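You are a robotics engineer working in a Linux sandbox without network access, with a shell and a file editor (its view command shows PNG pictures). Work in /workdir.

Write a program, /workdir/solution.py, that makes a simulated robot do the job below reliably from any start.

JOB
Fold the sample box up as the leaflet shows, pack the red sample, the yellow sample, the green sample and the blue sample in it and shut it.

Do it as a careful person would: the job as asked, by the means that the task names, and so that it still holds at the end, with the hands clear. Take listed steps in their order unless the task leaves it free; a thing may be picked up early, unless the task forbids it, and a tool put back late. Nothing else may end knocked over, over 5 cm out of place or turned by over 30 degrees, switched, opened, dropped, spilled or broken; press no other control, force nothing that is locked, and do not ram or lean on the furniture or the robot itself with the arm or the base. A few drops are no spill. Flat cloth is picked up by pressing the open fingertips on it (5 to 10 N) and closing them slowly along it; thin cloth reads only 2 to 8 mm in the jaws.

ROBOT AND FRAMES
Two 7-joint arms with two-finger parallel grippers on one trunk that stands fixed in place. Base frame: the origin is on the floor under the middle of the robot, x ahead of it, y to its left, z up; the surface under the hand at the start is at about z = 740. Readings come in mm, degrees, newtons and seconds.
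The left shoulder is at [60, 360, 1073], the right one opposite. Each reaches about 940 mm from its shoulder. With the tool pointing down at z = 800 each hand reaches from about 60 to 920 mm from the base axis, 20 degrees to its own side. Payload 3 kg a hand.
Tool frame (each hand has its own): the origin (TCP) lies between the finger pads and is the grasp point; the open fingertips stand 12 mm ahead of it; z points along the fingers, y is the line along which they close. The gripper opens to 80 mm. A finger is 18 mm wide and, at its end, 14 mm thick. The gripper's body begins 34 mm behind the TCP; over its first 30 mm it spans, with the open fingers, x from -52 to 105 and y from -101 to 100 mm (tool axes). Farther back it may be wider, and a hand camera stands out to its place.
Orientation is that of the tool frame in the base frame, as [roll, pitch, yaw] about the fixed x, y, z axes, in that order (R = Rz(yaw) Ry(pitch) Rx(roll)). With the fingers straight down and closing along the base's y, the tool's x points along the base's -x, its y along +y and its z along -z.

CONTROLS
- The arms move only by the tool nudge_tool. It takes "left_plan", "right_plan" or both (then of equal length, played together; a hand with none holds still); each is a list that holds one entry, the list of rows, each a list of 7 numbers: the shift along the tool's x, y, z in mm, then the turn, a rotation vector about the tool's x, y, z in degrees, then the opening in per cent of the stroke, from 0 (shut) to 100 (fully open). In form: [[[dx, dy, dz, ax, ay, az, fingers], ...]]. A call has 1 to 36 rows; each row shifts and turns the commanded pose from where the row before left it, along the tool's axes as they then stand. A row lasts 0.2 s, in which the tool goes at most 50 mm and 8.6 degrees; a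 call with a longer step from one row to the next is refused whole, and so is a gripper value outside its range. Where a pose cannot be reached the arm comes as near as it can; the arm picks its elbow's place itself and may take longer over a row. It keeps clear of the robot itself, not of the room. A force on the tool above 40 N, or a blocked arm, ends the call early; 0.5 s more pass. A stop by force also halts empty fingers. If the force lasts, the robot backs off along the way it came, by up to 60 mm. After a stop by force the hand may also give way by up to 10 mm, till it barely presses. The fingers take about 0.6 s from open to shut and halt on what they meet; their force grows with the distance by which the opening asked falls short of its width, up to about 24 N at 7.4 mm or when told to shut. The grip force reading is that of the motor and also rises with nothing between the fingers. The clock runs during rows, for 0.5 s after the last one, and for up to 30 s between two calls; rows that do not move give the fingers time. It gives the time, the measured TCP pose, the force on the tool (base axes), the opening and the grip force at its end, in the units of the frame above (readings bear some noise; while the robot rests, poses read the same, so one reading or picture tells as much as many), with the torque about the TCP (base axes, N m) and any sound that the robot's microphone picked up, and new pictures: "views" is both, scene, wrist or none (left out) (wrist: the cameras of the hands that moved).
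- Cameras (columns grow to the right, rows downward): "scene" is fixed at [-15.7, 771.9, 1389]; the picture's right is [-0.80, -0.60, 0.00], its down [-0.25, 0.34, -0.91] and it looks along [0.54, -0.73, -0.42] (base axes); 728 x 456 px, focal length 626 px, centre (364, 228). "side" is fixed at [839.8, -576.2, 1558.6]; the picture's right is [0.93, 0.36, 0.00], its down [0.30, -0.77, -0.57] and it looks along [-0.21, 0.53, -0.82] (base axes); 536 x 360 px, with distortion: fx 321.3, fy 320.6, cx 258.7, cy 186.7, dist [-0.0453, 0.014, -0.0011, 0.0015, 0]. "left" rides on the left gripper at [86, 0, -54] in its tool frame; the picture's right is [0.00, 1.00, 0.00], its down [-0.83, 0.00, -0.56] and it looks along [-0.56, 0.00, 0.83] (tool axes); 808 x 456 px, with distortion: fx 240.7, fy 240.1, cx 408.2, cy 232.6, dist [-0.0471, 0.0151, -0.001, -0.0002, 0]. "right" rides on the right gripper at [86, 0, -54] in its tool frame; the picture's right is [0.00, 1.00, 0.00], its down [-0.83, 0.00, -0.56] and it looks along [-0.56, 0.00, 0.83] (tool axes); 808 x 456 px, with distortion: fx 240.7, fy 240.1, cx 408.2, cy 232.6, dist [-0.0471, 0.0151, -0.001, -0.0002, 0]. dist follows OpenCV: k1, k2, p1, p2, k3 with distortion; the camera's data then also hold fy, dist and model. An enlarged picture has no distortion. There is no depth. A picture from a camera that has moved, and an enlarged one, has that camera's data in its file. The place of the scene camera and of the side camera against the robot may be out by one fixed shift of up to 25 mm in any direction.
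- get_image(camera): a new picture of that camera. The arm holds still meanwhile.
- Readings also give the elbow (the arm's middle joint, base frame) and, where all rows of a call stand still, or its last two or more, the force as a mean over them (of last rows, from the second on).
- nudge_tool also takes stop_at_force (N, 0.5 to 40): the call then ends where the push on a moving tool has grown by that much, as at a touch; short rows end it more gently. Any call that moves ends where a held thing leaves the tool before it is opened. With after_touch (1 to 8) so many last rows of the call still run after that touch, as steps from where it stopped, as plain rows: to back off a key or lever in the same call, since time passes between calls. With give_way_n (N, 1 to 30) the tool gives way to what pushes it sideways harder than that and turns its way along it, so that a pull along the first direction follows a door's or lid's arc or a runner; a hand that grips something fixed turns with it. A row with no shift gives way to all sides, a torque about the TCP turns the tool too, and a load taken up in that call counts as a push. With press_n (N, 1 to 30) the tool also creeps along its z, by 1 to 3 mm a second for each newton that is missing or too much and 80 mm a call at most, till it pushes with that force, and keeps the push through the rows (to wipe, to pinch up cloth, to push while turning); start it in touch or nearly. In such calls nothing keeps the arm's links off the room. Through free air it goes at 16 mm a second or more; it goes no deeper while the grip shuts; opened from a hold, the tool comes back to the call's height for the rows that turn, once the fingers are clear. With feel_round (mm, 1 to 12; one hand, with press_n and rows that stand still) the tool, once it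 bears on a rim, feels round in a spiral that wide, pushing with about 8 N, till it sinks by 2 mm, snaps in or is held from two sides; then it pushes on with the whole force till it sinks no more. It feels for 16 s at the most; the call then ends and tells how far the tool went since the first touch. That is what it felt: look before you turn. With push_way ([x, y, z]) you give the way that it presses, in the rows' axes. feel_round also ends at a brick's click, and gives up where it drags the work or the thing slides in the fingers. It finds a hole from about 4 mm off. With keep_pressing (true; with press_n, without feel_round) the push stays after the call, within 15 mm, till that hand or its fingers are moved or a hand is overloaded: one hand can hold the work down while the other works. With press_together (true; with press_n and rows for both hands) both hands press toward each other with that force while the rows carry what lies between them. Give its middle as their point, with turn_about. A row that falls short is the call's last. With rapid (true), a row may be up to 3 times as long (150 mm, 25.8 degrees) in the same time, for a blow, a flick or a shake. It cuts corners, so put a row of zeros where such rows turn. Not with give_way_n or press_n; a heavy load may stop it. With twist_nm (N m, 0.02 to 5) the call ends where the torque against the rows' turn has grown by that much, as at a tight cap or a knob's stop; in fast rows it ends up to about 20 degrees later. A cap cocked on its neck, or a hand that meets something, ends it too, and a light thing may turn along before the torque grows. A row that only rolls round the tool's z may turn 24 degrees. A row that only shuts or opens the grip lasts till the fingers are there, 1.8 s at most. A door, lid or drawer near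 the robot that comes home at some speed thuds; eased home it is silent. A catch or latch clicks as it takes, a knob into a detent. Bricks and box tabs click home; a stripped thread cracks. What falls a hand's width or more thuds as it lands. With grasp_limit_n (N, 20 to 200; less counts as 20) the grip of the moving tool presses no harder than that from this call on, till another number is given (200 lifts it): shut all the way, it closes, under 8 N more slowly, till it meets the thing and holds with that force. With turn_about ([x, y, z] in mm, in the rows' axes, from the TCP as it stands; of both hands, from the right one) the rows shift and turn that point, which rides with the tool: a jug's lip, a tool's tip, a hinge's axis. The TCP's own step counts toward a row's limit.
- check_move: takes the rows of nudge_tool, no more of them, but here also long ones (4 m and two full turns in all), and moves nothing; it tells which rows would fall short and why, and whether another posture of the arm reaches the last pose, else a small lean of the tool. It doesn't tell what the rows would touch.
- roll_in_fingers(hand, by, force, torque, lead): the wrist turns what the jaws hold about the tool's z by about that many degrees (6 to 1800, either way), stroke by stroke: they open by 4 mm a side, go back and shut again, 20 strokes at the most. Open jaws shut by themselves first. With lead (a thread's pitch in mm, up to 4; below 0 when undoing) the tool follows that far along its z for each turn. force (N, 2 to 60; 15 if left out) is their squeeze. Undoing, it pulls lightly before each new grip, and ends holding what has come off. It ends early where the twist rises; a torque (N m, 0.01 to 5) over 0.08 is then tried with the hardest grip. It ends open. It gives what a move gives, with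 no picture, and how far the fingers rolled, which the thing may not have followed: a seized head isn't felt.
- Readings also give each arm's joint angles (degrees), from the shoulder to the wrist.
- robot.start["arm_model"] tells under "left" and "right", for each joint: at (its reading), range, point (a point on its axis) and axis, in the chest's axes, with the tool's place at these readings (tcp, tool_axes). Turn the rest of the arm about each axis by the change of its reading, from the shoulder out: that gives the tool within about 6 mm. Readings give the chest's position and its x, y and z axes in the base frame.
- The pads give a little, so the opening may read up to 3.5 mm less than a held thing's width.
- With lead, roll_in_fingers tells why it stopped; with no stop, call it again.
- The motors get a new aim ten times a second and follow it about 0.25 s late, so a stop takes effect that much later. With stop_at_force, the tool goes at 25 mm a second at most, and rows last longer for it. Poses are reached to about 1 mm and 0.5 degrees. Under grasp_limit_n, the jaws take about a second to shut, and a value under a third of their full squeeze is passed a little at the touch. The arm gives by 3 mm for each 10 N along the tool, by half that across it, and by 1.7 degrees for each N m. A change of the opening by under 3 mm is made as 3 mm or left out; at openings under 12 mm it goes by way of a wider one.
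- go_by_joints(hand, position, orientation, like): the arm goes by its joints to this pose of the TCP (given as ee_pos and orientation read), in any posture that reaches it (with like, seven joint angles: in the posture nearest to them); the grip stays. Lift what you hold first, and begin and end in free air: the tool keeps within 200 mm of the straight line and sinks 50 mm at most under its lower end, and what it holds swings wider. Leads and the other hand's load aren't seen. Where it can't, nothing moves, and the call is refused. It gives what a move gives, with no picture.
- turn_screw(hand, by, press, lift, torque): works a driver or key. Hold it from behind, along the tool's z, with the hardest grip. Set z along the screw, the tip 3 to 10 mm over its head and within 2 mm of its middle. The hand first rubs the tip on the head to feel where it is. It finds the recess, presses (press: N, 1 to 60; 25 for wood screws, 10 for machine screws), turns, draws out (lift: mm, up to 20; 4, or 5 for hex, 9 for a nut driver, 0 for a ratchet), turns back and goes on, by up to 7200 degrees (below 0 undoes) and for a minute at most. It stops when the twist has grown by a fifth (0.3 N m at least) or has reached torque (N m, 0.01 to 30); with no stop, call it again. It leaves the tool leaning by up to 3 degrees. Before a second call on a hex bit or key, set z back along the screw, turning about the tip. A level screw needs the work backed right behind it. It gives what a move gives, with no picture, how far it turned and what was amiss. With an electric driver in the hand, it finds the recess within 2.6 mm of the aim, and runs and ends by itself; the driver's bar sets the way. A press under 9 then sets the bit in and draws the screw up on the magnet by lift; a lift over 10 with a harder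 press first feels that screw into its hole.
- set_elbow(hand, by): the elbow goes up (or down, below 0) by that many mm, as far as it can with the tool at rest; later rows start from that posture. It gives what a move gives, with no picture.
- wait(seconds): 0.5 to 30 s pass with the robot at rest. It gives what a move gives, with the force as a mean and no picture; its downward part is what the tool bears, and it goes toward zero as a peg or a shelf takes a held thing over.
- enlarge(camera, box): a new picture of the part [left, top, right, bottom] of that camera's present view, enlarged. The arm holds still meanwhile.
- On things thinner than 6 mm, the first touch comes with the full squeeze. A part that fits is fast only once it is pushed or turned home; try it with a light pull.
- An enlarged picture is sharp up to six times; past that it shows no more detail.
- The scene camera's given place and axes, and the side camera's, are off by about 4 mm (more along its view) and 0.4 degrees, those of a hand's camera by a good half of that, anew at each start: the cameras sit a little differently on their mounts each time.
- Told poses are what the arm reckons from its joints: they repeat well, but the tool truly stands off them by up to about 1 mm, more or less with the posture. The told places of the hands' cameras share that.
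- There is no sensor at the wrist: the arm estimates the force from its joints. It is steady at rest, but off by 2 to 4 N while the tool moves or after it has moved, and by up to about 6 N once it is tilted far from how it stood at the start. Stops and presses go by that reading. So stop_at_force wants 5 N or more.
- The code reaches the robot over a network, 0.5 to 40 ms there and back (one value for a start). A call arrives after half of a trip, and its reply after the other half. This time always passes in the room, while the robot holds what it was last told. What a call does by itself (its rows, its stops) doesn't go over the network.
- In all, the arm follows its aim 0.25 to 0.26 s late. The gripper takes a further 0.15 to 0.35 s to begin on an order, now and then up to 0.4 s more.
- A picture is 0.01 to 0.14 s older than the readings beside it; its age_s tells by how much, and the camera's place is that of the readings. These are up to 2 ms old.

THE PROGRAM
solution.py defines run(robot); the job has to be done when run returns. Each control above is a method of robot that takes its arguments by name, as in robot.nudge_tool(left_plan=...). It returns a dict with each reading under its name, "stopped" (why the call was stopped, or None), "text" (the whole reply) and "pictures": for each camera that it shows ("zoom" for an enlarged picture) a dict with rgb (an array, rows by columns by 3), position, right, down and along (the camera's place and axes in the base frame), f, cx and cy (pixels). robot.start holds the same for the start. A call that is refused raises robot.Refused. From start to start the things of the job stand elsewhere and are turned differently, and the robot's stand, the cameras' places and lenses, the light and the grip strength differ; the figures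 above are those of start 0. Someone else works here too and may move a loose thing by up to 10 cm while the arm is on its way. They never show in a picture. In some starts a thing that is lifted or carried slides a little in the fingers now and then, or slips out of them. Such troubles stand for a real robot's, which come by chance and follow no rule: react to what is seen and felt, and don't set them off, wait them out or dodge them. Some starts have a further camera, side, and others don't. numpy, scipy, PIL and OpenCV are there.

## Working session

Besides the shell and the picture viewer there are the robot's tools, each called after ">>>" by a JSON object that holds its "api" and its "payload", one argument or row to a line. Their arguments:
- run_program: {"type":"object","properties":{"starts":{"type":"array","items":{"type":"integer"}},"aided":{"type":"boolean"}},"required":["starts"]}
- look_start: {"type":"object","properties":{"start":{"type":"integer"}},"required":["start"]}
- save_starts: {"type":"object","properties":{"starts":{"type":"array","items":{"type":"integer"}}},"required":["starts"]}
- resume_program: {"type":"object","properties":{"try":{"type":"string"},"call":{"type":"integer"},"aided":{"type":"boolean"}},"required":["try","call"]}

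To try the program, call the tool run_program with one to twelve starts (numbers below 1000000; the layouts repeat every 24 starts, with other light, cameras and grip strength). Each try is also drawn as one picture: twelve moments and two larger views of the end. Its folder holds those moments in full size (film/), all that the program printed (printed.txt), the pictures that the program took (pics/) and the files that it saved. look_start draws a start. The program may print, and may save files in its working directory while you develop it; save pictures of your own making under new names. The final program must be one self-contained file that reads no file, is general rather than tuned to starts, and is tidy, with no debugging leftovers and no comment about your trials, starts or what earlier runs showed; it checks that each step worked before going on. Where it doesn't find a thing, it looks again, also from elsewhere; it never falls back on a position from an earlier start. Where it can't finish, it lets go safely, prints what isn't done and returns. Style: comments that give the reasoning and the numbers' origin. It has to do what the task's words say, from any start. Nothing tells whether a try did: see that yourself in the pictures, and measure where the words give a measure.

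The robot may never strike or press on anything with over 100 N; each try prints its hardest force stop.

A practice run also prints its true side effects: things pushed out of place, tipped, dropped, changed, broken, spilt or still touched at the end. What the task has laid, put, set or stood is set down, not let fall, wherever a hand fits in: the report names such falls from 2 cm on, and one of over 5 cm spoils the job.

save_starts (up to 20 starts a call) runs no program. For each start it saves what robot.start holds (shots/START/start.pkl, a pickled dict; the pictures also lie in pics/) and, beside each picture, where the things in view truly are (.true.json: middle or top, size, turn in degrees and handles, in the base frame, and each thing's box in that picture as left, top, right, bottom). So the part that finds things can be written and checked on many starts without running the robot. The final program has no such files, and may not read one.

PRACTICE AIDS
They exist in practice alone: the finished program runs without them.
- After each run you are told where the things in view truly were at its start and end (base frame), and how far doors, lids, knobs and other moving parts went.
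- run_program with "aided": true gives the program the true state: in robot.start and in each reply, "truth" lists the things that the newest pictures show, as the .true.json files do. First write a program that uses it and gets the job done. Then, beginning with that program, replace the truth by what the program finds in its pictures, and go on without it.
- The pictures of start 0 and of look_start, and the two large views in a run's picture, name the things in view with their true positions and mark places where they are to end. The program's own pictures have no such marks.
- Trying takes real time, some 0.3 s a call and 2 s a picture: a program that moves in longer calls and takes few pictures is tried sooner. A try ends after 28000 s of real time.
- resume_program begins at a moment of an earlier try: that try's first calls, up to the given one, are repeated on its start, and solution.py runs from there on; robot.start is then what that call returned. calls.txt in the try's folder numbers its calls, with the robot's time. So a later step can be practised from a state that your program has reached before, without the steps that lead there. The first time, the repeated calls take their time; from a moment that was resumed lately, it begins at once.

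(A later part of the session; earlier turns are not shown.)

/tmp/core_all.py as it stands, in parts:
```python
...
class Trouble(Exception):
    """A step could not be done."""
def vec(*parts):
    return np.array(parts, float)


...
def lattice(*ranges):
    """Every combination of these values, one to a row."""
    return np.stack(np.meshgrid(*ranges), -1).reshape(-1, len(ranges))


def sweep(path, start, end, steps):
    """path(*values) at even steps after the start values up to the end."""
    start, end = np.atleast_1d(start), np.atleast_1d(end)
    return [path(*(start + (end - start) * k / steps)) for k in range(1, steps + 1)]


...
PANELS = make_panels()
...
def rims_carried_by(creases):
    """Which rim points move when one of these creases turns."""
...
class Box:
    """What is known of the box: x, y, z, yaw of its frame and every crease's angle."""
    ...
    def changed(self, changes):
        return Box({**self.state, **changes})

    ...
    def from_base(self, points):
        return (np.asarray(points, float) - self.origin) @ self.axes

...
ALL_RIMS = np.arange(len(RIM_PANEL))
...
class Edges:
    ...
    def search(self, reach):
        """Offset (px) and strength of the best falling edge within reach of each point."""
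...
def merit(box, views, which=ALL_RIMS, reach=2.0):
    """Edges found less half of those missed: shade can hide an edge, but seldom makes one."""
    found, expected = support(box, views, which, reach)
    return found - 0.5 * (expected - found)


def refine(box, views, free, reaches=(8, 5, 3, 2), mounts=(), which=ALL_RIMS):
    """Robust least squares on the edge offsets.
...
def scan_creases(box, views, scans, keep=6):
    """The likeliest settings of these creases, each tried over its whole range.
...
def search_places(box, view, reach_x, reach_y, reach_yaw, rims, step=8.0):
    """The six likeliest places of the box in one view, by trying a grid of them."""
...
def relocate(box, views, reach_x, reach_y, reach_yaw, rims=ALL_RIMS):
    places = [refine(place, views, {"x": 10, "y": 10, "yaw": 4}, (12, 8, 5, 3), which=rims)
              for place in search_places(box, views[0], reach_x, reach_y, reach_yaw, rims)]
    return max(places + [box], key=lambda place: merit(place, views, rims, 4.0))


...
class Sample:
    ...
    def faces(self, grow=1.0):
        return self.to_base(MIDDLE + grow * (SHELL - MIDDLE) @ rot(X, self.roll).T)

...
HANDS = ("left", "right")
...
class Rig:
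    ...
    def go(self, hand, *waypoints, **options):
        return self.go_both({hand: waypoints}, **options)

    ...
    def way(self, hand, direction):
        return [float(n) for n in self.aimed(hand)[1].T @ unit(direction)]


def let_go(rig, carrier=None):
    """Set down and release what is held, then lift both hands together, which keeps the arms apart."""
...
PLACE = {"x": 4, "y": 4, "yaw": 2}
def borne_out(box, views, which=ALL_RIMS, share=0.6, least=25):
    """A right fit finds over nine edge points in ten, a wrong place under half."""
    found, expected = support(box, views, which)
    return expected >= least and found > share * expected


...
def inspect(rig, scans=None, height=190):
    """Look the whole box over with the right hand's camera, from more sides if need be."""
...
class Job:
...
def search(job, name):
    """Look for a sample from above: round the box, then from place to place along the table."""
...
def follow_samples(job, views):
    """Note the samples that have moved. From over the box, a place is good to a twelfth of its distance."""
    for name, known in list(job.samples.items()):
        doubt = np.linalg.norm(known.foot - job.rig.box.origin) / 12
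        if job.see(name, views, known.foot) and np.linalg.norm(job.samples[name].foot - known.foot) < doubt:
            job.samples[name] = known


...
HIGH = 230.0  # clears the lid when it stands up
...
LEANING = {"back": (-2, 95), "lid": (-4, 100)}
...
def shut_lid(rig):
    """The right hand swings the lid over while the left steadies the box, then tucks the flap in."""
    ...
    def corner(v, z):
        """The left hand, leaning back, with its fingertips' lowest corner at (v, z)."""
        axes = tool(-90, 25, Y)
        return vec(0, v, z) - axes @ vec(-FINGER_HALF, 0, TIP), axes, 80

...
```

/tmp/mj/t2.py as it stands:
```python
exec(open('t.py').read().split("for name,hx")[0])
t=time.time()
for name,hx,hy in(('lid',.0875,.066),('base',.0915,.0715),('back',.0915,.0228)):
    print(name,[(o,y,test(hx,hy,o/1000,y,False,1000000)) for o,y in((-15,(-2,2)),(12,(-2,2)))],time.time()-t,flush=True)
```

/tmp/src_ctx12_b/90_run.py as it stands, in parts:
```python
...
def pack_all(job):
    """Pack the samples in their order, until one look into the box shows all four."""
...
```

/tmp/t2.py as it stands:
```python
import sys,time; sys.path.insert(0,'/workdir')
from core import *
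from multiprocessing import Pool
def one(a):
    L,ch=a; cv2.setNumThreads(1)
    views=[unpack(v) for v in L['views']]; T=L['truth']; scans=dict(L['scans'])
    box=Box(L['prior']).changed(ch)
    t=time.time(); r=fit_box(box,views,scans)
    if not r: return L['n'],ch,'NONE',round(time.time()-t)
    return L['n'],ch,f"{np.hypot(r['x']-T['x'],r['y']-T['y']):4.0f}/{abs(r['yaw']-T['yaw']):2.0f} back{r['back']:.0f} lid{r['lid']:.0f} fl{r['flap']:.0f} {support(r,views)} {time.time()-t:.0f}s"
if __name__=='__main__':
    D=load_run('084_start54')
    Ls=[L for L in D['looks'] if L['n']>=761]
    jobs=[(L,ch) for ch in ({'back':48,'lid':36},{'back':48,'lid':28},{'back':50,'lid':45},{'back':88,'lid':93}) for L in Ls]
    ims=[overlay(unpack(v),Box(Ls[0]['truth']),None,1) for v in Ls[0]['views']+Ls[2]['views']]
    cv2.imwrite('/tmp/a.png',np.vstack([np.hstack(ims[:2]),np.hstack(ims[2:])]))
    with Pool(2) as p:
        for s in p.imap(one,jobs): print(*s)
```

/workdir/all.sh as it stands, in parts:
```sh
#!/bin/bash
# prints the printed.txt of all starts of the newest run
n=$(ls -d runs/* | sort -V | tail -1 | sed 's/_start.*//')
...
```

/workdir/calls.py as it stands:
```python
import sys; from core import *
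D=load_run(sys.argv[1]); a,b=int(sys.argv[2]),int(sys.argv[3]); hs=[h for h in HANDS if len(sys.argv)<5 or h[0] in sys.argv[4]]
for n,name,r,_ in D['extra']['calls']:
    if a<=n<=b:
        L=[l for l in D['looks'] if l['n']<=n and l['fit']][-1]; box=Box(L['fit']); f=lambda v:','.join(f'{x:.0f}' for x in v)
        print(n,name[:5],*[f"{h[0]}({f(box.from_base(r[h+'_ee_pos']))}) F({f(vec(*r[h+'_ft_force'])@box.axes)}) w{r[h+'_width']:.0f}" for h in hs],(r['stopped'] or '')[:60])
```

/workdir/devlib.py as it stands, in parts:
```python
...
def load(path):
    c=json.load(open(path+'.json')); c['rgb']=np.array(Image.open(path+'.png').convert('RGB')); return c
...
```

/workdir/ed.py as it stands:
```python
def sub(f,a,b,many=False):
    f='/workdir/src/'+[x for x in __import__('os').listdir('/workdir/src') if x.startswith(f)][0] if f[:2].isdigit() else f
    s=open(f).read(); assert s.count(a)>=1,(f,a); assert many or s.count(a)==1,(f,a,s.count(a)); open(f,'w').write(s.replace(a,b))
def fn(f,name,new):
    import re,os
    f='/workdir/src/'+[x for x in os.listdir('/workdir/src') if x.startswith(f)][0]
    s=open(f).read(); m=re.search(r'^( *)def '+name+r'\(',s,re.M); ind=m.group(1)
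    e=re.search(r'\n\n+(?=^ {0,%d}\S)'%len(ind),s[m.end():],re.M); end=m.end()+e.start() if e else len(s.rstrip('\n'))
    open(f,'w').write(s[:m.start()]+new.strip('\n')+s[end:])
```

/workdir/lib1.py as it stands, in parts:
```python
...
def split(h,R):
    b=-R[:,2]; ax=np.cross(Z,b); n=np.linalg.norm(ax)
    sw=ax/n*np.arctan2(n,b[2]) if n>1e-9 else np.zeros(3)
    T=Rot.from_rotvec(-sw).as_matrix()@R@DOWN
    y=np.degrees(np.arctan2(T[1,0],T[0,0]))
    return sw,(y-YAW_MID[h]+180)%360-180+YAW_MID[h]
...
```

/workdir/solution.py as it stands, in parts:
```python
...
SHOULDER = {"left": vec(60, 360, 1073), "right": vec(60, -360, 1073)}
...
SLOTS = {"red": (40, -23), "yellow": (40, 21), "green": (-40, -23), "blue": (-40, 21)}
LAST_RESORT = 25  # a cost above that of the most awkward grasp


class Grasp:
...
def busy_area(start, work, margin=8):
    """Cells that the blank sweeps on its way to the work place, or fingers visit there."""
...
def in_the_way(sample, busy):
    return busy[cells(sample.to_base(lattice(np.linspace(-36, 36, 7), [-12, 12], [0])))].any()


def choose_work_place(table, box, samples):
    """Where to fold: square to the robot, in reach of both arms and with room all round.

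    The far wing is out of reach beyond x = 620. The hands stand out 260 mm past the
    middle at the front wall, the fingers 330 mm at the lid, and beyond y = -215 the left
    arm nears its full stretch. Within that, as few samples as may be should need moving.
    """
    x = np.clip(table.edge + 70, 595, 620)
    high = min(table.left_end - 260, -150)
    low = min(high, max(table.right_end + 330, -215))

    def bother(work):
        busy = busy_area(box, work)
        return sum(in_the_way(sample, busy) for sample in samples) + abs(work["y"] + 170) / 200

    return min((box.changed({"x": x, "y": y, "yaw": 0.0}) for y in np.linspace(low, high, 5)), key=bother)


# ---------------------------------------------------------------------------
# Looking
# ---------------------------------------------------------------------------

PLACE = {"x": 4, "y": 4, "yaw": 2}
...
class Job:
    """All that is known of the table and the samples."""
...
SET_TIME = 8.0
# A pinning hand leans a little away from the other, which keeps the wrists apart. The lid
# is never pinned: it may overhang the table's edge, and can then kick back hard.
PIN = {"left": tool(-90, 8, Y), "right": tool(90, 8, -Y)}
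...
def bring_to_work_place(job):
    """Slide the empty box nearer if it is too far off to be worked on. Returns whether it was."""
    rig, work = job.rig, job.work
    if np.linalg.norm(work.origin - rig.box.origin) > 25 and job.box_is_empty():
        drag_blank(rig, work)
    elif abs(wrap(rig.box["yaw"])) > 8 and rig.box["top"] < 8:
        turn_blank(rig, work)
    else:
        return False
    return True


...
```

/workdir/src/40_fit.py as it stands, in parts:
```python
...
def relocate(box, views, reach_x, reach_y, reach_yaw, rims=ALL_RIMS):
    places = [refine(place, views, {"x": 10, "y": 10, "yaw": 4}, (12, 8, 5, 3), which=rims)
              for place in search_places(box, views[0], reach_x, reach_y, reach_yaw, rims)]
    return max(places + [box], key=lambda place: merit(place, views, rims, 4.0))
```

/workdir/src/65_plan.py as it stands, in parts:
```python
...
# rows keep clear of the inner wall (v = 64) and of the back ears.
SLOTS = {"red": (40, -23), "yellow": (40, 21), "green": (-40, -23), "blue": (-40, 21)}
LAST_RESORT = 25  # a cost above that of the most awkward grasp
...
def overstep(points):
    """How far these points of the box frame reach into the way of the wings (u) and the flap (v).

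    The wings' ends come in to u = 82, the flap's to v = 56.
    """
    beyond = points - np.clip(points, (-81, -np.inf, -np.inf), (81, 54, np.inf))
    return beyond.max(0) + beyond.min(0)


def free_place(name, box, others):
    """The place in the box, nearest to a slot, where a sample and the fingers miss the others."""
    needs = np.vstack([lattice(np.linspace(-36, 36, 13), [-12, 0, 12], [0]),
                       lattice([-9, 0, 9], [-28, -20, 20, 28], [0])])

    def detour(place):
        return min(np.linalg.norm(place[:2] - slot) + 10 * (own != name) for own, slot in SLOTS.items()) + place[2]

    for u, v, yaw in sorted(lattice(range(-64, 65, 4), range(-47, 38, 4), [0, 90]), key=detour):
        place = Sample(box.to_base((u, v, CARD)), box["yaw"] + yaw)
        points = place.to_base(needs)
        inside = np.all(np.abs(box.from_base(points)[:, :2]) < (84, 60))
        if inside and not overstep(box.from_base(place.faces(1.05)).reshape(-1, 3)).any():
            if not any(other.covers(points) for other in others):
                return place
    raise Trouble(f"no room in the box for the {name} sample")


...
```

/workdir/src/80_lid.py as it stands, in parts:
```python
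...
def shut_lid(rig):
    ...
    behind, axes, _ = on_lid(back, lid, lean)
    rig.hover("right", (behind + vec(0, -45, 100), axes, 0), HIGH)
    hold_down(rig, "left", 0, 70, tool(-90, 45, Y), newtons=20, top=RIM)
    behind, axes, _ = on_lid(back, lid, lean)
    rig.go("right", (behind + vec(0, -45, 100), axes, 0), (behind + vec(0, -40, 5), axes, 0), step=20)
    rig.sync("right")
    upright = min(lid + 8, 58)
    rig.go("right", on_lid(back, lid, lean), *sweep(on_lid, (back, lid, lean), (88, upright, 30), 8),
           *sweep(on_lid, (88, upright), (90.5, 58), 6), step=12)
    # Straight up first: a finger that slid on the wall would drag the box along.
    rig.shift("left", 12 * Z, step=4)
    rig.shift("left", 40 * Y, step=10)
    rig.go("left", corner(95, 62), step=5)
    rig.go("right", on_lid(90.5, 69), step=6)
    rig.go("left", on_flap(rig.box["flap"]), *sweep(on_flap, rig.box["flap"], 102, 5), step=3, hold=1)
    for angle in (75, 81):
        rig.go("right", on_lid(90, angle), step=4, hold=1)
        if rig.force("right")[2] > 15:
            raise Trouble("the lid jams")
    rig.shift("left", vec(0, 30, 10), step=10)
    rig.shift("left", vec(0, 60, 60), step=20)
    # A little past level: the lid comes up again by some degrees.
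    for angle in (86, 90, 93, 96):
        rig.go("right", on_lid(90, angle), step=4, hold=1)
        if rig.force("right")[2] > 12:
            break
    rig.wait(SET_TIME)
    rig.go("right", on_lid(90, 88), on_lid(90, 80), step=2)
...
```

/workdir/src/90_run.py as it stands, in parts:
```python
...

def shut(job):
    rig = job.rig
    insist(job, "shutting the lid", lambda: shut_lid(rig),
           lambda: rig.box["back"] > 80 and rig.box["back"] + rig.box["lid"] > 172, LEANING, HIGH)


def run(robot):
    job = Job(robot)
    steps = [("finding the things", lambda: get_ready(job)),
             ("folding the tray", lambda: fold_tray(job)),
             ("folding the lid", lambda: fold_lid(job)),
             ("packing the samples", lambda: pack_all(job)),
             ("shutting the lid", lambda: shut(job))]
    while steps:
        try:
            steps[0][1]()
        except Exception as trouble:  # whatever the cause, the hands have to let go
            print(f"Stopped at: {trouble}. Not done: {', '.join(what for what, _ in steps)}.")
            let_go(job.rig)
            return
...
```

View /tmp/a.png

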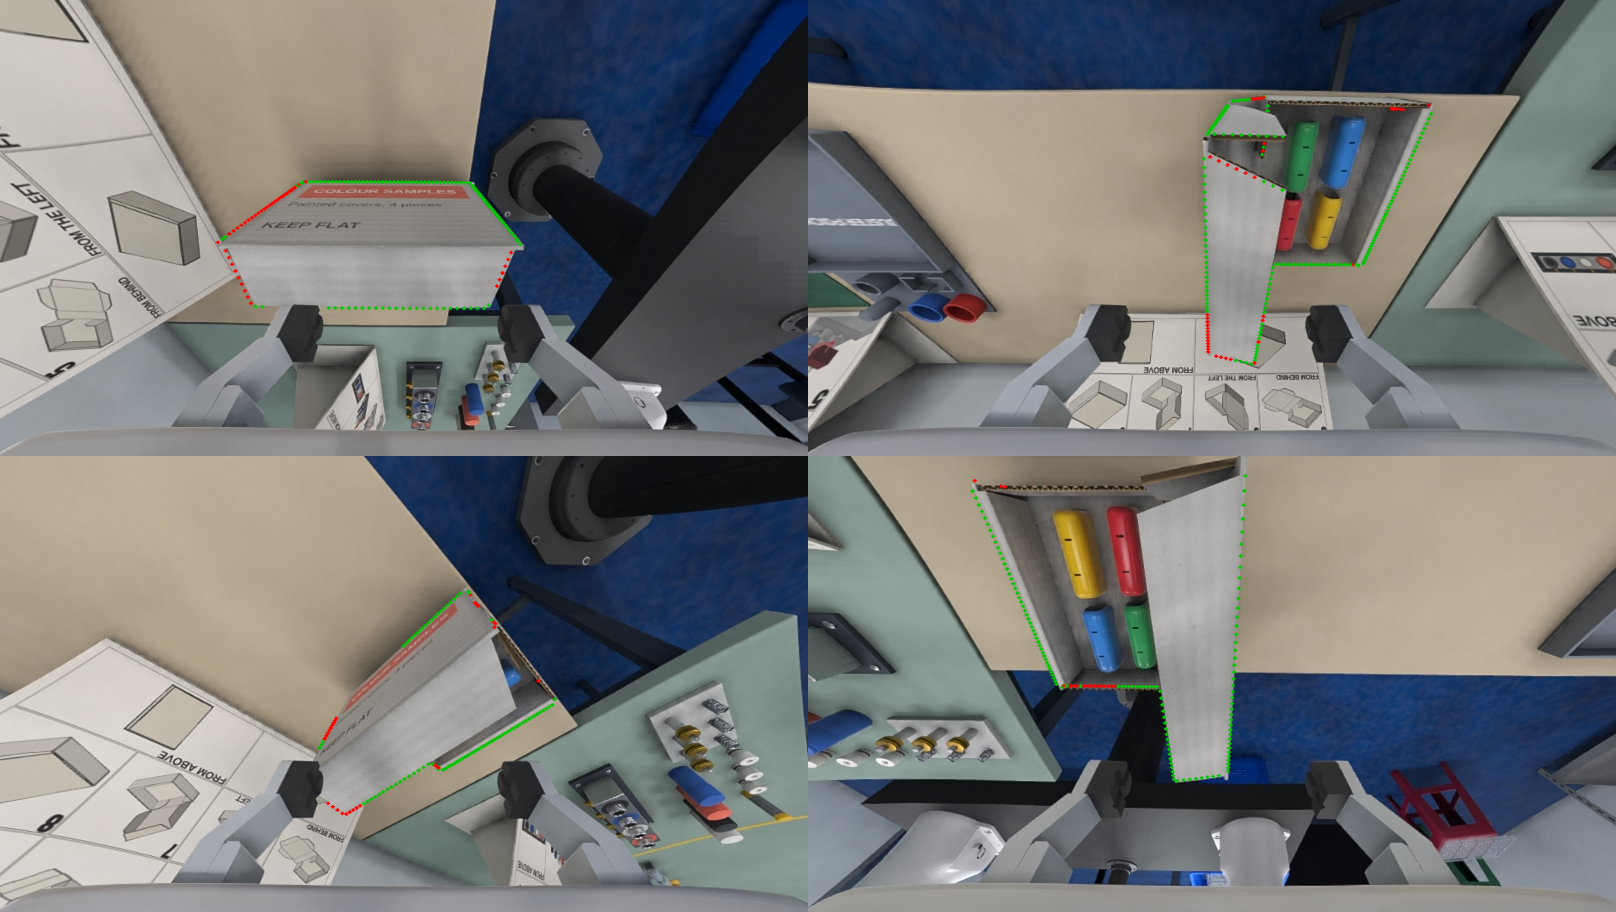

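```bash
cd /workdir && python3 - <<'E'
from ed import *
sub('40','for place in search_places(box, views[0], reach_x, reach_y, reach_yaw, rims)]','for view in views for place in search_places(box, view, reach_x, reach_y, reach_yaw, rims)]')
fn('70','fit_box','''
def fit_box(expected, views, scans):
    """The box as these views show it, or None. scans maps doubtful creases to their ranges."""
    certain = ALL_RIMS[~rims_carried_by(scans)]
    free = {**PLACE, **{name: 3 for name in expected.state if name in PANELS}, **dict.fromkeys(scans, 8)}
    # Where it should be; else searched for as a whole; else by the parts whose shape is sure.
    for search_by in [None, ALL_RIMS] + [certain] * bool(scans):
        box = expected if search_by is None else relocate(expected, views, 120, 120, 40, search_by)
        box = refine(box, views, PLACE, which=certain)
        fit = refine(box, views, free, (8, 5, 3, 2) if scans else (4, 3, 2))
        if not all(borne_out(fit, views, ALL_RIMS[rims_carried_by([name])], 0.93, 8) for name in scans):
            others = [refine(other, views, free, (4, 3, 2)) for other in scan_creases(box, views, scans)]
            # What was expected has a start of five points.
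            fit = max([fit] + others, key=lambda trial: merit(trial, views) + 5 * (trial is fit))
        if borne_out(fit, views, share=0.6 if search_by is None else 0.75):
            return fit
    return None
''')
sub('65','''SLOTS = {"red": (40, -23), "yellow": (40, 21), "green": (-40, -23), "blue": (-40, 21)}''','''SLOTS = {"red": (38, -23), "yellow": (38, 21), "green": (-38, -23), "blue": (-38, 21)}''')
sub('65','''    The wings' ends come in to u = 82, the flap's to v = 56.
    """
    beyond = points - np.clip(points, (-81, -np.inf, -np.inf), (81, 54, np.inf))''','''    The wings' ends come in to u = 81, the flap's to v = 56; a sample is seen to within 2 mm.
    """
    beyond = points - np.clip(points, (-79, -np.inf, -np.inf), (79, 54, np.inf))''')
sub('65','lattice(range(-64, 65, 4), range(-47, 38, 4), [0, 90])','lattice(range(-62, 63, 4), range(-47, 38, 4), [0, 90])')
sub('65','box.from_base(place.faces(1.05))','box.from_base(place.faces())')
sub('80','''           *sweep(on_lid, (88, upright), (90.5, 58), 6), step=12)
''','''           *sweep(on_lid, (88, upright), (90.5, 58), 6), step=12)
    rig.box = rig.box.changed({"back": 48, "lid": 36})  # as it would spring back now
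''')
sub('80','''            raise Trouble("the lid jams")
''','''            # Rising under the finger, the lid would push the box away: the left hand stops that.
            rig.go("left", corner(95, 62), corner(77, 25), step=5)
            rig.go("right", *sweep(on_lid, (90, 62, 30), (40, 28, 45), 8), step=12)
            raise Trouble("the lid jams")
''')
fn('90','shut','''
def shut(job):
    """Shut the lid until it is seen to stay so. If it springs open, something may lie in its way."""
    rig = job.rig
    for _ in range(4):
        try:
            shut_lid(rig)
        except Trouble as trouble:
            print(f"shutting the lid: {trouble}")
            let_go(rig)
        views = inspect(rig, LEANING, HIGH)
        swung = rig.box["back"] + rig.box["lid"]
        if rig.box["back"] > 80 and swung > 172:
            return
        if swung < 110:
            follow_samples(job, views)
            pack_all(job)
    raise Trouble("the lid does not stay shut")
''')
E
python3 /tmp/t2.py; cat spikes.py
```

```text
761 {'back': 48, 'lid': 36}    1/ 0 back47 lid36 fl74 (311, 373) 19s
763 {'back': 48, 'lid': 36}    1/ 0 back47 lid36 fl74 (259, 286) 19s
765 {'back': 48, 'lid': 36}    3/ 0 back47 lid37 fl74 (254, 283) 18s
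761 {'back': 48, 'lid': 28} NONE 28
763 {'back': 48, 'lid': 28}    1/ 0 back47 lid36 fl74 (259, 286) 28s
765 {'back': 48, 'lid': 28}    3/ 0 back47 lid36 fl74 (255, 283) 18s
761 {'back': 50, 'lid': 45} NONE 28
763 {'back': 50, 'lid': 45}    1/ 0 back47 lid36 fl74 (259, 286) 18s
765 {'back': 50, 'lid': 45}    3/ 0 back47 lid37 fl74 (253, 282) 18s
761 {'back': 88, 'lid': 93} NONE 28
763 {'back': 88, 'lid': 93}    1/ 0 back47 lid36 fl74 (260, 286) 18s
765 {'back': 88, 'lid': 93}    3/ 0 back47 lid36 fl74 (253, 282) 17s
import sys,glob,re; from core import *
for d in sorted(glob.glob('/workdir/runs/*/data.pkl')):
    run=d.split('/')[-2]
    if int(run[:3])<int(sys.argv[1]): continue
    D=pickle.load(open(d,'rb')); C=D['extra'].get('calls',[]); f=lambda v:','.join(f'{x:.0f}' for x in v)
    for i,(n,name,r,_) in enumerate(C):
        s=r['stopped'] or ''
        if 'its limit' not in s or not i: continue
        h='left' if 'left hand' in s else 'right'; p=C[i-1][2]
        Ls=[l for l in D['looks'] if l['n']<=n and l['fit']]
        if not Ls: continue
        box=Box(Ls[-1]['fit']); st=[v[0] for k,v in D['points'].items() if k<n][-1:]
        ax=Rotation.from_euler('xyz',p[h+'_orientation'],degrees=True).as_matrix()
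        print(run,n,st and st[0][:22],h[0],re.search(r'at (\d+) N',s).group(1)+'N','row',re.search(r'row (\d+)',s) and re.search(r'row (\d+)',s).group(1),f"({f(box.from_base(p[h+'_ee_pos']))})->({f(box.from_base(r[h+'_ee_pos']))}) F({f(vec(*p[h+'_ft_force'])@box.axes)}) w{p[h+'_width']:.0f} lean{np.degrees(np.arccos(-ax[2,2])):.1f}")
```

```bash
cd /workdir && cat > spikes2.py <<'E'
import sys,glob,re; from core import *
from collections import Counter
expo=Counter(); ev=[]
for d in sorted(glob.glob('/workdir/runs/*/data.pkl')):
    run=d.split('/')[-2]
    if int(run[:3])<int(sys.argv[1]): continue
    D=pickle.load(open(d,'rb')); C=D['extra'].get('calls',[])
    st=int(run.split('start')[1].split('_')[0]); edge=550 if st%24 in (4,5,11,13,17,19) else 500
    m=re.search(r'edge(\d+)',open(d.replace('data.pkl','printed.txt')).read())
    if m: edge=int(m.group(1))
    for i,(n,name,r,_) in enumerate(C):
        Ls=[l for l in D['looks'] if l['n']<=n and l['fit']]
        if not Ls or not i: continue
        box=Box(Ls[-1]['fit']); p=C[i-1][2]
        for h in HANDS:
            q=box.from_base(p[h+'_ee_pos'])
            if p[h+'_ft_force'][2]>9 and q[2]<22 and abs(q[0])<80 and np.linalg.norm(vec(*r[h+'_ee_pos'])-p[h+'_ee_pos'])<70:
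                panel='lid' if q[1]<-119 else 'back' if q[1]<-72 else 'base' if q[1]<72 else 'front' if q[1]<120 else 'inner'
                over=box['x']-90<edge
                expo[panel,over]+=1
                s=r['stopped'] or ''
                if 'its limit' in s and h+' hand' in s:
                    N=int(re.search(r'at (\d+) N',s).group(1))
                    if N>50: ev.append((panel,over)); print(run,n,panel,f"edge{edge} x{box['x']:.0f} y{box['y']:.0f} yaw{box['yaw']:.1f}",h,N,'N',q.round(),round(p[h+'_ft_force'][2]))
print({k:(Counter(ev)[k],v) for k,v in sorted(expo.items())})
E
time python3 spikes2.py 40
```

```text
Traceback (most recent call last):
  File "/workdir/spikes2.py", line 7, in <module>
    D=pickle.load(open(d,'rb')); C=D['extra'].get('calls',[])
                                   ~^^^^^^^^^
TypeError: tuple indices must be integers or slices, not str

real	0m1.217s
user	0m1.304s
sys	0m0.093s
```

```bash
cd /workdir && sed -i "s/D=pickle.load(open(d,'rb')); C=/D=pickle.load(open(d,'rb'))\n    if not isinstance(D,dict): continue\n    C=/" spikes2.py && time python3 spikes2.py 40; cat /tmp/e6.py
```

```text
073_start11 100 lid edge552 x621 y-155 yaw-2.1 right 198 N [  -1. -140.   15.] 12
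079_start20 415 lid edge504 x599 y-242 yaw-2.2 right 246 N [   1. -125.   15.] 28
079_start5 328 lid edge548 x627 y-183 yaw-0.1 right 396 N [   0. -125.   15.] 26
081_start29 248 lid edge552 x627 y-177 yaw2.2 right 192 N [   0. -145.   16.] 25
081_start37 311 lid edge552 x627 y-231 yaw-0.9 right 199 N [   1. -145.   16.] 26
082_start19 266 lid edge548 x627 y-175 yaw-0.4 right 135 N [   1. -142.   16.] 28
082_start29 175 lid edge552 x625 y-175 yaw0.4 right 142 N [  -1. -139.   16.] 27
082_start37 220 lid edge552 x627 y-228 yaw-0.6 right 375 N [   0. -141.   16.] 27
082_start5 124 lid edge548 x622 y-163 yaw1.3 right 52 N [   1. -142.   15.] 28
084_start59 170 inner edge552 x625 y-155 yaw-1.8 left 233 N [ -3. 157.  17.] 28
{('back', np.False_): (0, 727), ('back', np.True_): (0, 519), ('base', np.False_): (0, 2725), ('base', np.True_): (0, 1339), ('front', np.False_): (0, 2), ('front', np.True_): (0, 3), ('inner', np.False_): (0, 1286), ('inner', np.True_): (1, 690), ('lid', np.False_): (1, 1464), ('lid', np.True_): (8, 844)}

def experiment(robot):
    job=Job(robot); rig=job.rig
    overview = survey(rig)
    job.table = Table(overview, rig.box)
    for name in HUES:
        if not job.see(name, overview): search(job, name)
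    job.table.map_heights(job.samples.values())
    job.work = choose_work_place(job.table, rig.box, job.samples.values())
    clear_the_way(job); slide_blank(job)
    stand_clear(rig,'left')
    rng=np.random.default_rng(int(rig.box['y']*100)%1000)
    C={'lid80':(-145,80),'lid45':(-145,45),'back80':(-96,80),'back45':(-96,45)}
    res={k:[0,[]] for k in C}
    for k in range(24):
        tag=list(C)[k%4]; v,o=C[tag]; t0=None
        try:
            hold_down(rig,'right',rng.uniform(-2,2),v+rng.uniform(-4,4),PIN['right'],opening=o,height=70)
            t0=rig.reading['t']; F=rig.force('right')
            rig.go('right',STAY,hold=143)
        except Trouble as e:
            m=re.search(r'at (\d+) N',str(e)); res[tag][1].append((m.group(1) if m else str(e)[:30],'down' if t0 is None else round(rig.reading['t']-t0)))
            rig.sync('right')
        if t0: res[tag][0]+=round(rig.reading['t']-t0)
        rig.rise('right',70,step=20)
    print('RES',res,F)
real	0m6.652s
user	0m3.129s
sys	0m2.859s
```

```bash
cd /workdir && python3 - <<'E'
from ed import *
fn('65','choose_work_place','''
def choose_work_place(table, box, samples):
    """Where to fold the tray: square to the robot, in reach of both arms and with room all round.

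    Card that overhangs the table's edge can kick back hard when it is pinned, so the walls
    lie wholly on the table, as far as the left arm reaches: upright, 778 mm from its
    shoulder to the inner wall. The hands stand out 260 mm past the middle at the front wall
    and the fingers 330 mm at the lid. Within that, as few samples as may be should need moving.
    """
    high = min(table.left_end - 260, -150)
    low = min(high, max(table.right_end + 330, -215))

    def place(y):
        furthest = SHOULDER["left"][0] + np.sqrt(778 ** 2 - (SHOULDER["left"][1] - y - 50) ** 2)
        return box.changed({"x": max(min(table.edge + 95, furthest), WING_REACH[0]), "y": y, "yaw": 0.0})

    def bother(work):
        busy = busy_area(box, work)
        return sum(in_the_way(sample, busy) for sample in samples) + abs(work["y"] + 170) / 200

    return min(map(place, np.linspace(low, high, 5)), key=bother)
''')
sub('65','''LAST_RESORT = 25  # a cost above that of the most awkward grasp
''','''LAST_RESORT = 25  # a cost above that of the most awkward grasp
WING_REACH = (595, 620)  # the box's x between which the right hand gets at both wings
''')
sub('80','''    rig, work = job.rig, job.work

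    def leaning''','''    rig = job.rig
    work = job.work = job.work.changed({"x": np.clip(job.work["x"], *WING_REACH)})

    def leaning''')
sub('75','''# A pinning hand leans a little away from the other, which keeps the wrists apart. The lid
# is never pinned: it may overhang the table's edge, and can then kick back hard.''','''# A pinning hand leans a little away from the other, which keeps the wrists apart.
# The lid is never pinned: it overhangs the table's edge and can kick back hard.''')
E
cat > /tmp/e8.py <<'E'
def experiment(robot):
    job=Job(robot)
    shut(job)
    print('shut done')
E
cat build.py; ./build.py --exp /tmp/e8.py --resume 084_start54 738 && tail -5 solution.py | cut -c1-200
```

```text
#!/usr/bin/env python3
"""build.py [final] [--resume RUN CALL] [--exp FILE] [--trace name=A,B ...] [-v]"""
import sys,glob,pickle,base64,py_compile
a=sys.argv[1:]
src='\n\n'.join(open(f).read().rstrip('\n')+'\n' for f in sorted(glob.glob('/workdir/src/*.py')))
src=src.replace('import Rotation\n\n\n#','import Rotation\n\n#')
if 'final' not in a:
    res=None; tr={}; ex=''
    if '--resume' in a:
        i=a.index('--resume'); P=pickle.load(open(glob.glob(f'/workdir/runs/{a[i+1]}*/data.pkl')[0],'rb'))['points']; n=int(a[i+2])
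        res=(n,base64.b64encode(P[n][1]).decode()); print('resume at',n,P[n][0])
    if '--exp' in a: ex=open(a[a.index('--exp')+1]).read()
    for x in a:
        if '=' in x: k,v=x.split('='); tr[k]=v.split(',') if v else True
    st='survey drag_blank turn_blank raise_side turn_ear lift_inner_wall raise_front roll_inner_wall press_tabs_home raise_back bend_in_air crease_on_table pack shut_lid'.split()
    src+=f'\nRESUME={res!r}\nTRACE={tr!r}\nVERBOSE={"-v" in a}\nSTAGES={st!r}\n'+open('/workdir/dev.py').read()+ex
open('/workdir/solution.py','w').write(src); py_compile.compile('/workdir/solution.py',doraise=True); print(len(src.splitlines()),'lines')
resume at 738 shut_lid
2442 lines
Table.map_heights=_m
def experiment(robot):
    job=Job(robot)
    shut(job)
    print('shut done')
```

>>> {"api": "resume_program", "payload": {
  "try": "084_start54",
  "call": 738,
  "aided": true
}}

```text
start 54: the program ran to its end; ended at 1716 s after 112 calls; force stops 1, the hardest at 40 N; side effects: none; picture: runs/085_start54/film.png
truly, at the start (base frame, mm): sample box middle [663.0, -309.0, 741.0], turned 165.0 degrees; red sample middle [542.0, 30.0, 755.0], turned -165.0 degrees; sample box inside top [663.0, -310.0, 743.0], turned 165.0 degrees; yellow sample middle [631.0, 20.0, 755.0], turned -38.0 degrees; green sample middle [535.0, -83.0, 755.0], turned -81.0 degrees; blue sample middle [639.0, -72.0, 755.0], turned 135.0 degrees; piston needle middle [397.0, 110.0, 772.0], turned 90.0 degrees; piston needle middle [397.0, 160.0, 772.0], turned 90.0 degrees; sample box right back ear middle [529.0, -370.0, 741.0], turned to 0.0 degrees (shut 90.0, open 0.0); sample box right side middle [553.0, -279.0, 741.0], turned to 0.0 degrees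 (shut 90.0, open 0.0); valve spring middle [349.0, 110.0, 760.0], turned 90.0 degrees; piston needle middle [397.0, 210.0, 772.0], turned 90.0 degrees; valve spring middle [349.0, 160.0, 760.0], turned 90.0 degrees; needle stand middle [373.0, 160.0, 757.0], turned -90.0 degrees; sample box right lid wing middle [515.0, -462.0, 741.0], turned to 0.0 degrees (shut 90.0, open 0.0); sample box right front ear middle [577.0, -186.0, 741.0], turned to -0.0 degrees (shut 90.0, open 0.0)
truly, at the end (base frame, mm): sample box middle [585.0, -109.0, 741.0], turned 180.0 degrees; red sample middle [630.0, -167.0, 759.0], turned -176.0 degrees; sample box inside top [585.0, -111.0, 743.0], turned 180.0 degrees; yellow sample middle [630.0, -143.0, 758.0], turned -176.0 degrees; green sample middle [550.0, -168.0, 759.0], turned 176.0 degrees; blue sample middle [548.0, -143.0, 758.0], turned 176.0 degrees; sample box wall top middle [585.0, -41.0, 787.0], turned to 81.3 degrees (shut 90.0, open 0.0); paint strainer middle [333.0, 460.0, 766.0], turned 90.0 degrees; sample box front wall middle [585.0, -38.0, 764.0], turned to 89.4 degrees (shut 90.0, open 0.0); sample box inner wall middle [585.0, -45.0, 765.0], turned to 97.7 degrees (shut 90.0, open 0.0); sample box right front ear middle [523.0, -41.0, 764.0], turned to 89.6 degrees (shut 90.0, open 0.0); sample box left front ear middle [648.0, -41.0, 764.0], turned to 89.6 degrees (shut 90.0, open 0.0); blue bonnet middle [413.0, 290.0, 770.0], turned 90.0 degrees; valve seat middle [333.0, 343.0, 752.0], turned 90.0 degrees; piston needle middle [397.0, 110.0, 772.0], turned 90.0 degrees; sample box right side middle [494.0, -109.0, 764.0], turned to 90.8 degrees (shut 90.0, open 0.0)
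truly, parts that move: sample box right back ear turns from 90 (shut) to 0 (open) degrees: 0 at the start, -60.9 to 169.2 on the way, 86.1 at the end; sample box right side turns from 90 (shut) to 0 (open) degrees: 0 at the start, -0.1 to 155.3 on the way, 90.8 at the end; sample box right lid wing turns from 90 (shut) to 0 (open) degrees: 0 at the start, 0 to 159 on the way, 94.4 at the end; sample box right front ear turns from 90 (shut) to 0 (open) degrees: -0 at the start, -60.9 to 153.6 on the way, 89.6 at the end; sample box back wall turns from 90 (shut) to 0 (open) degrees: -0 at the start, -0.3 to 90.6 on the way, 32.9 at the end; sample box front wall turns from 90 (shut) to 0 (open) degrees: -0 at the start, -0 to 90.8 on the way, 89.4 at the end; sample box lid turns from 90 (shut) to 0 (open) degrees: -0 at the start, -5.6 to 73.9 on the way, 28.8 at the end; sample box left back ear turns from 90 (shut) to 0 (open) degrees: 0 at the start, -64.6 to 164.8 on the way, 85.8 at the end
```

```bash
cd /workdir && grep -v '^\s*$' runs/085_start54/printed.txt | cut -c1-260; python3 calls.py 085_start54 738 850 | cut -c1-150 | head -120
```

```text
>> #738 shut_lid t=1488 real=0
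#741 look1 NONE 89/213 1s d(-1.2,-1.1,0.0) NS86/91 FWG101/97
shutting the lid: the lid jams
#763 look2 ok 343/411 7s d(-0.9,0.7,-0.0) NS86/91 NBE93/90 FBE93/90 BW48/47 LID38/39 FWG101/97
>> #763 pack['red'] t=1546 real=82
#778 look2 ok 401/437 16s d(-1.8,0.5,-0.1) NBE91/86 FBE93/86 FW92/89 BW35/33 LID26/29 FWG102/95
#786 see red d(0.4,-7.9,9) tilt1 1s
#794 see red d(-0.2,-7.3,7) tilt1 1s
#802 see red d(-0.1,-7.5,7) tilt1 1s
#810 see red d(-0.4,-8.2,8) tilt1 1s
#818 see red d(0.3,-9.4,10) tilt1 1s
#826 see red d(0.3,-9.5,10) tilt1 1s
#834 see red d(-0.4,-8.1,7) tilt1 1s
#842 see red d(-0.2,-7.8,8) tilt1 1s
#850 see red d(0.3,-8.1,9) tilt1 1s
Traceback (most recent call last):
  File "solution.py", line 2408, in run
    try: (globals().get('experiment') or _run)(Spy(robot))
         ~~~~~~~~~~~~~~~~~~~~~~~~~~~~~~~~~~~~~^^^^^^^^^^^^
  File "solution.py", line 2441, in experiment
    shut(job)
    ~~~~^^^^^
  File "solution.py", line 2276, in shut
    pack_all(job)
    ~~~~~~~~^^^^^
  File "solution.py", line 2250, in pack_all
    pack(job, name)
    ~~~~^^^^^^^^^^^
  File "solution.py", line 2377, in w
    try: return f(*a,**k)
                ~^^^^^^^^
  File "solution.py", line 1741, in pack
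    raise Trouble(f"packing the {name} sample")
<run_path>.Trouble: packing the red sample
END 850 NS91 NFE90 FFE90 FW89 WT81 IW98 |585,-109,0 y0 t0 real=255Traceback (most recent call last):
  File "/workdir/calls.py", line 5, in <module>
    L=[l for l in D['looks'] if l['n']<=n and l['fit']][-1]; box=Box(L['fit']); f=lambda v:','.join(f'{x:.0f}' for x in v)
      ~~~~~~~~~~~~~~~~~~~~~~~~~~~~~~~~~~~~~~~~~~~~~~~~~^^^^
IndexError: list index out of range
```

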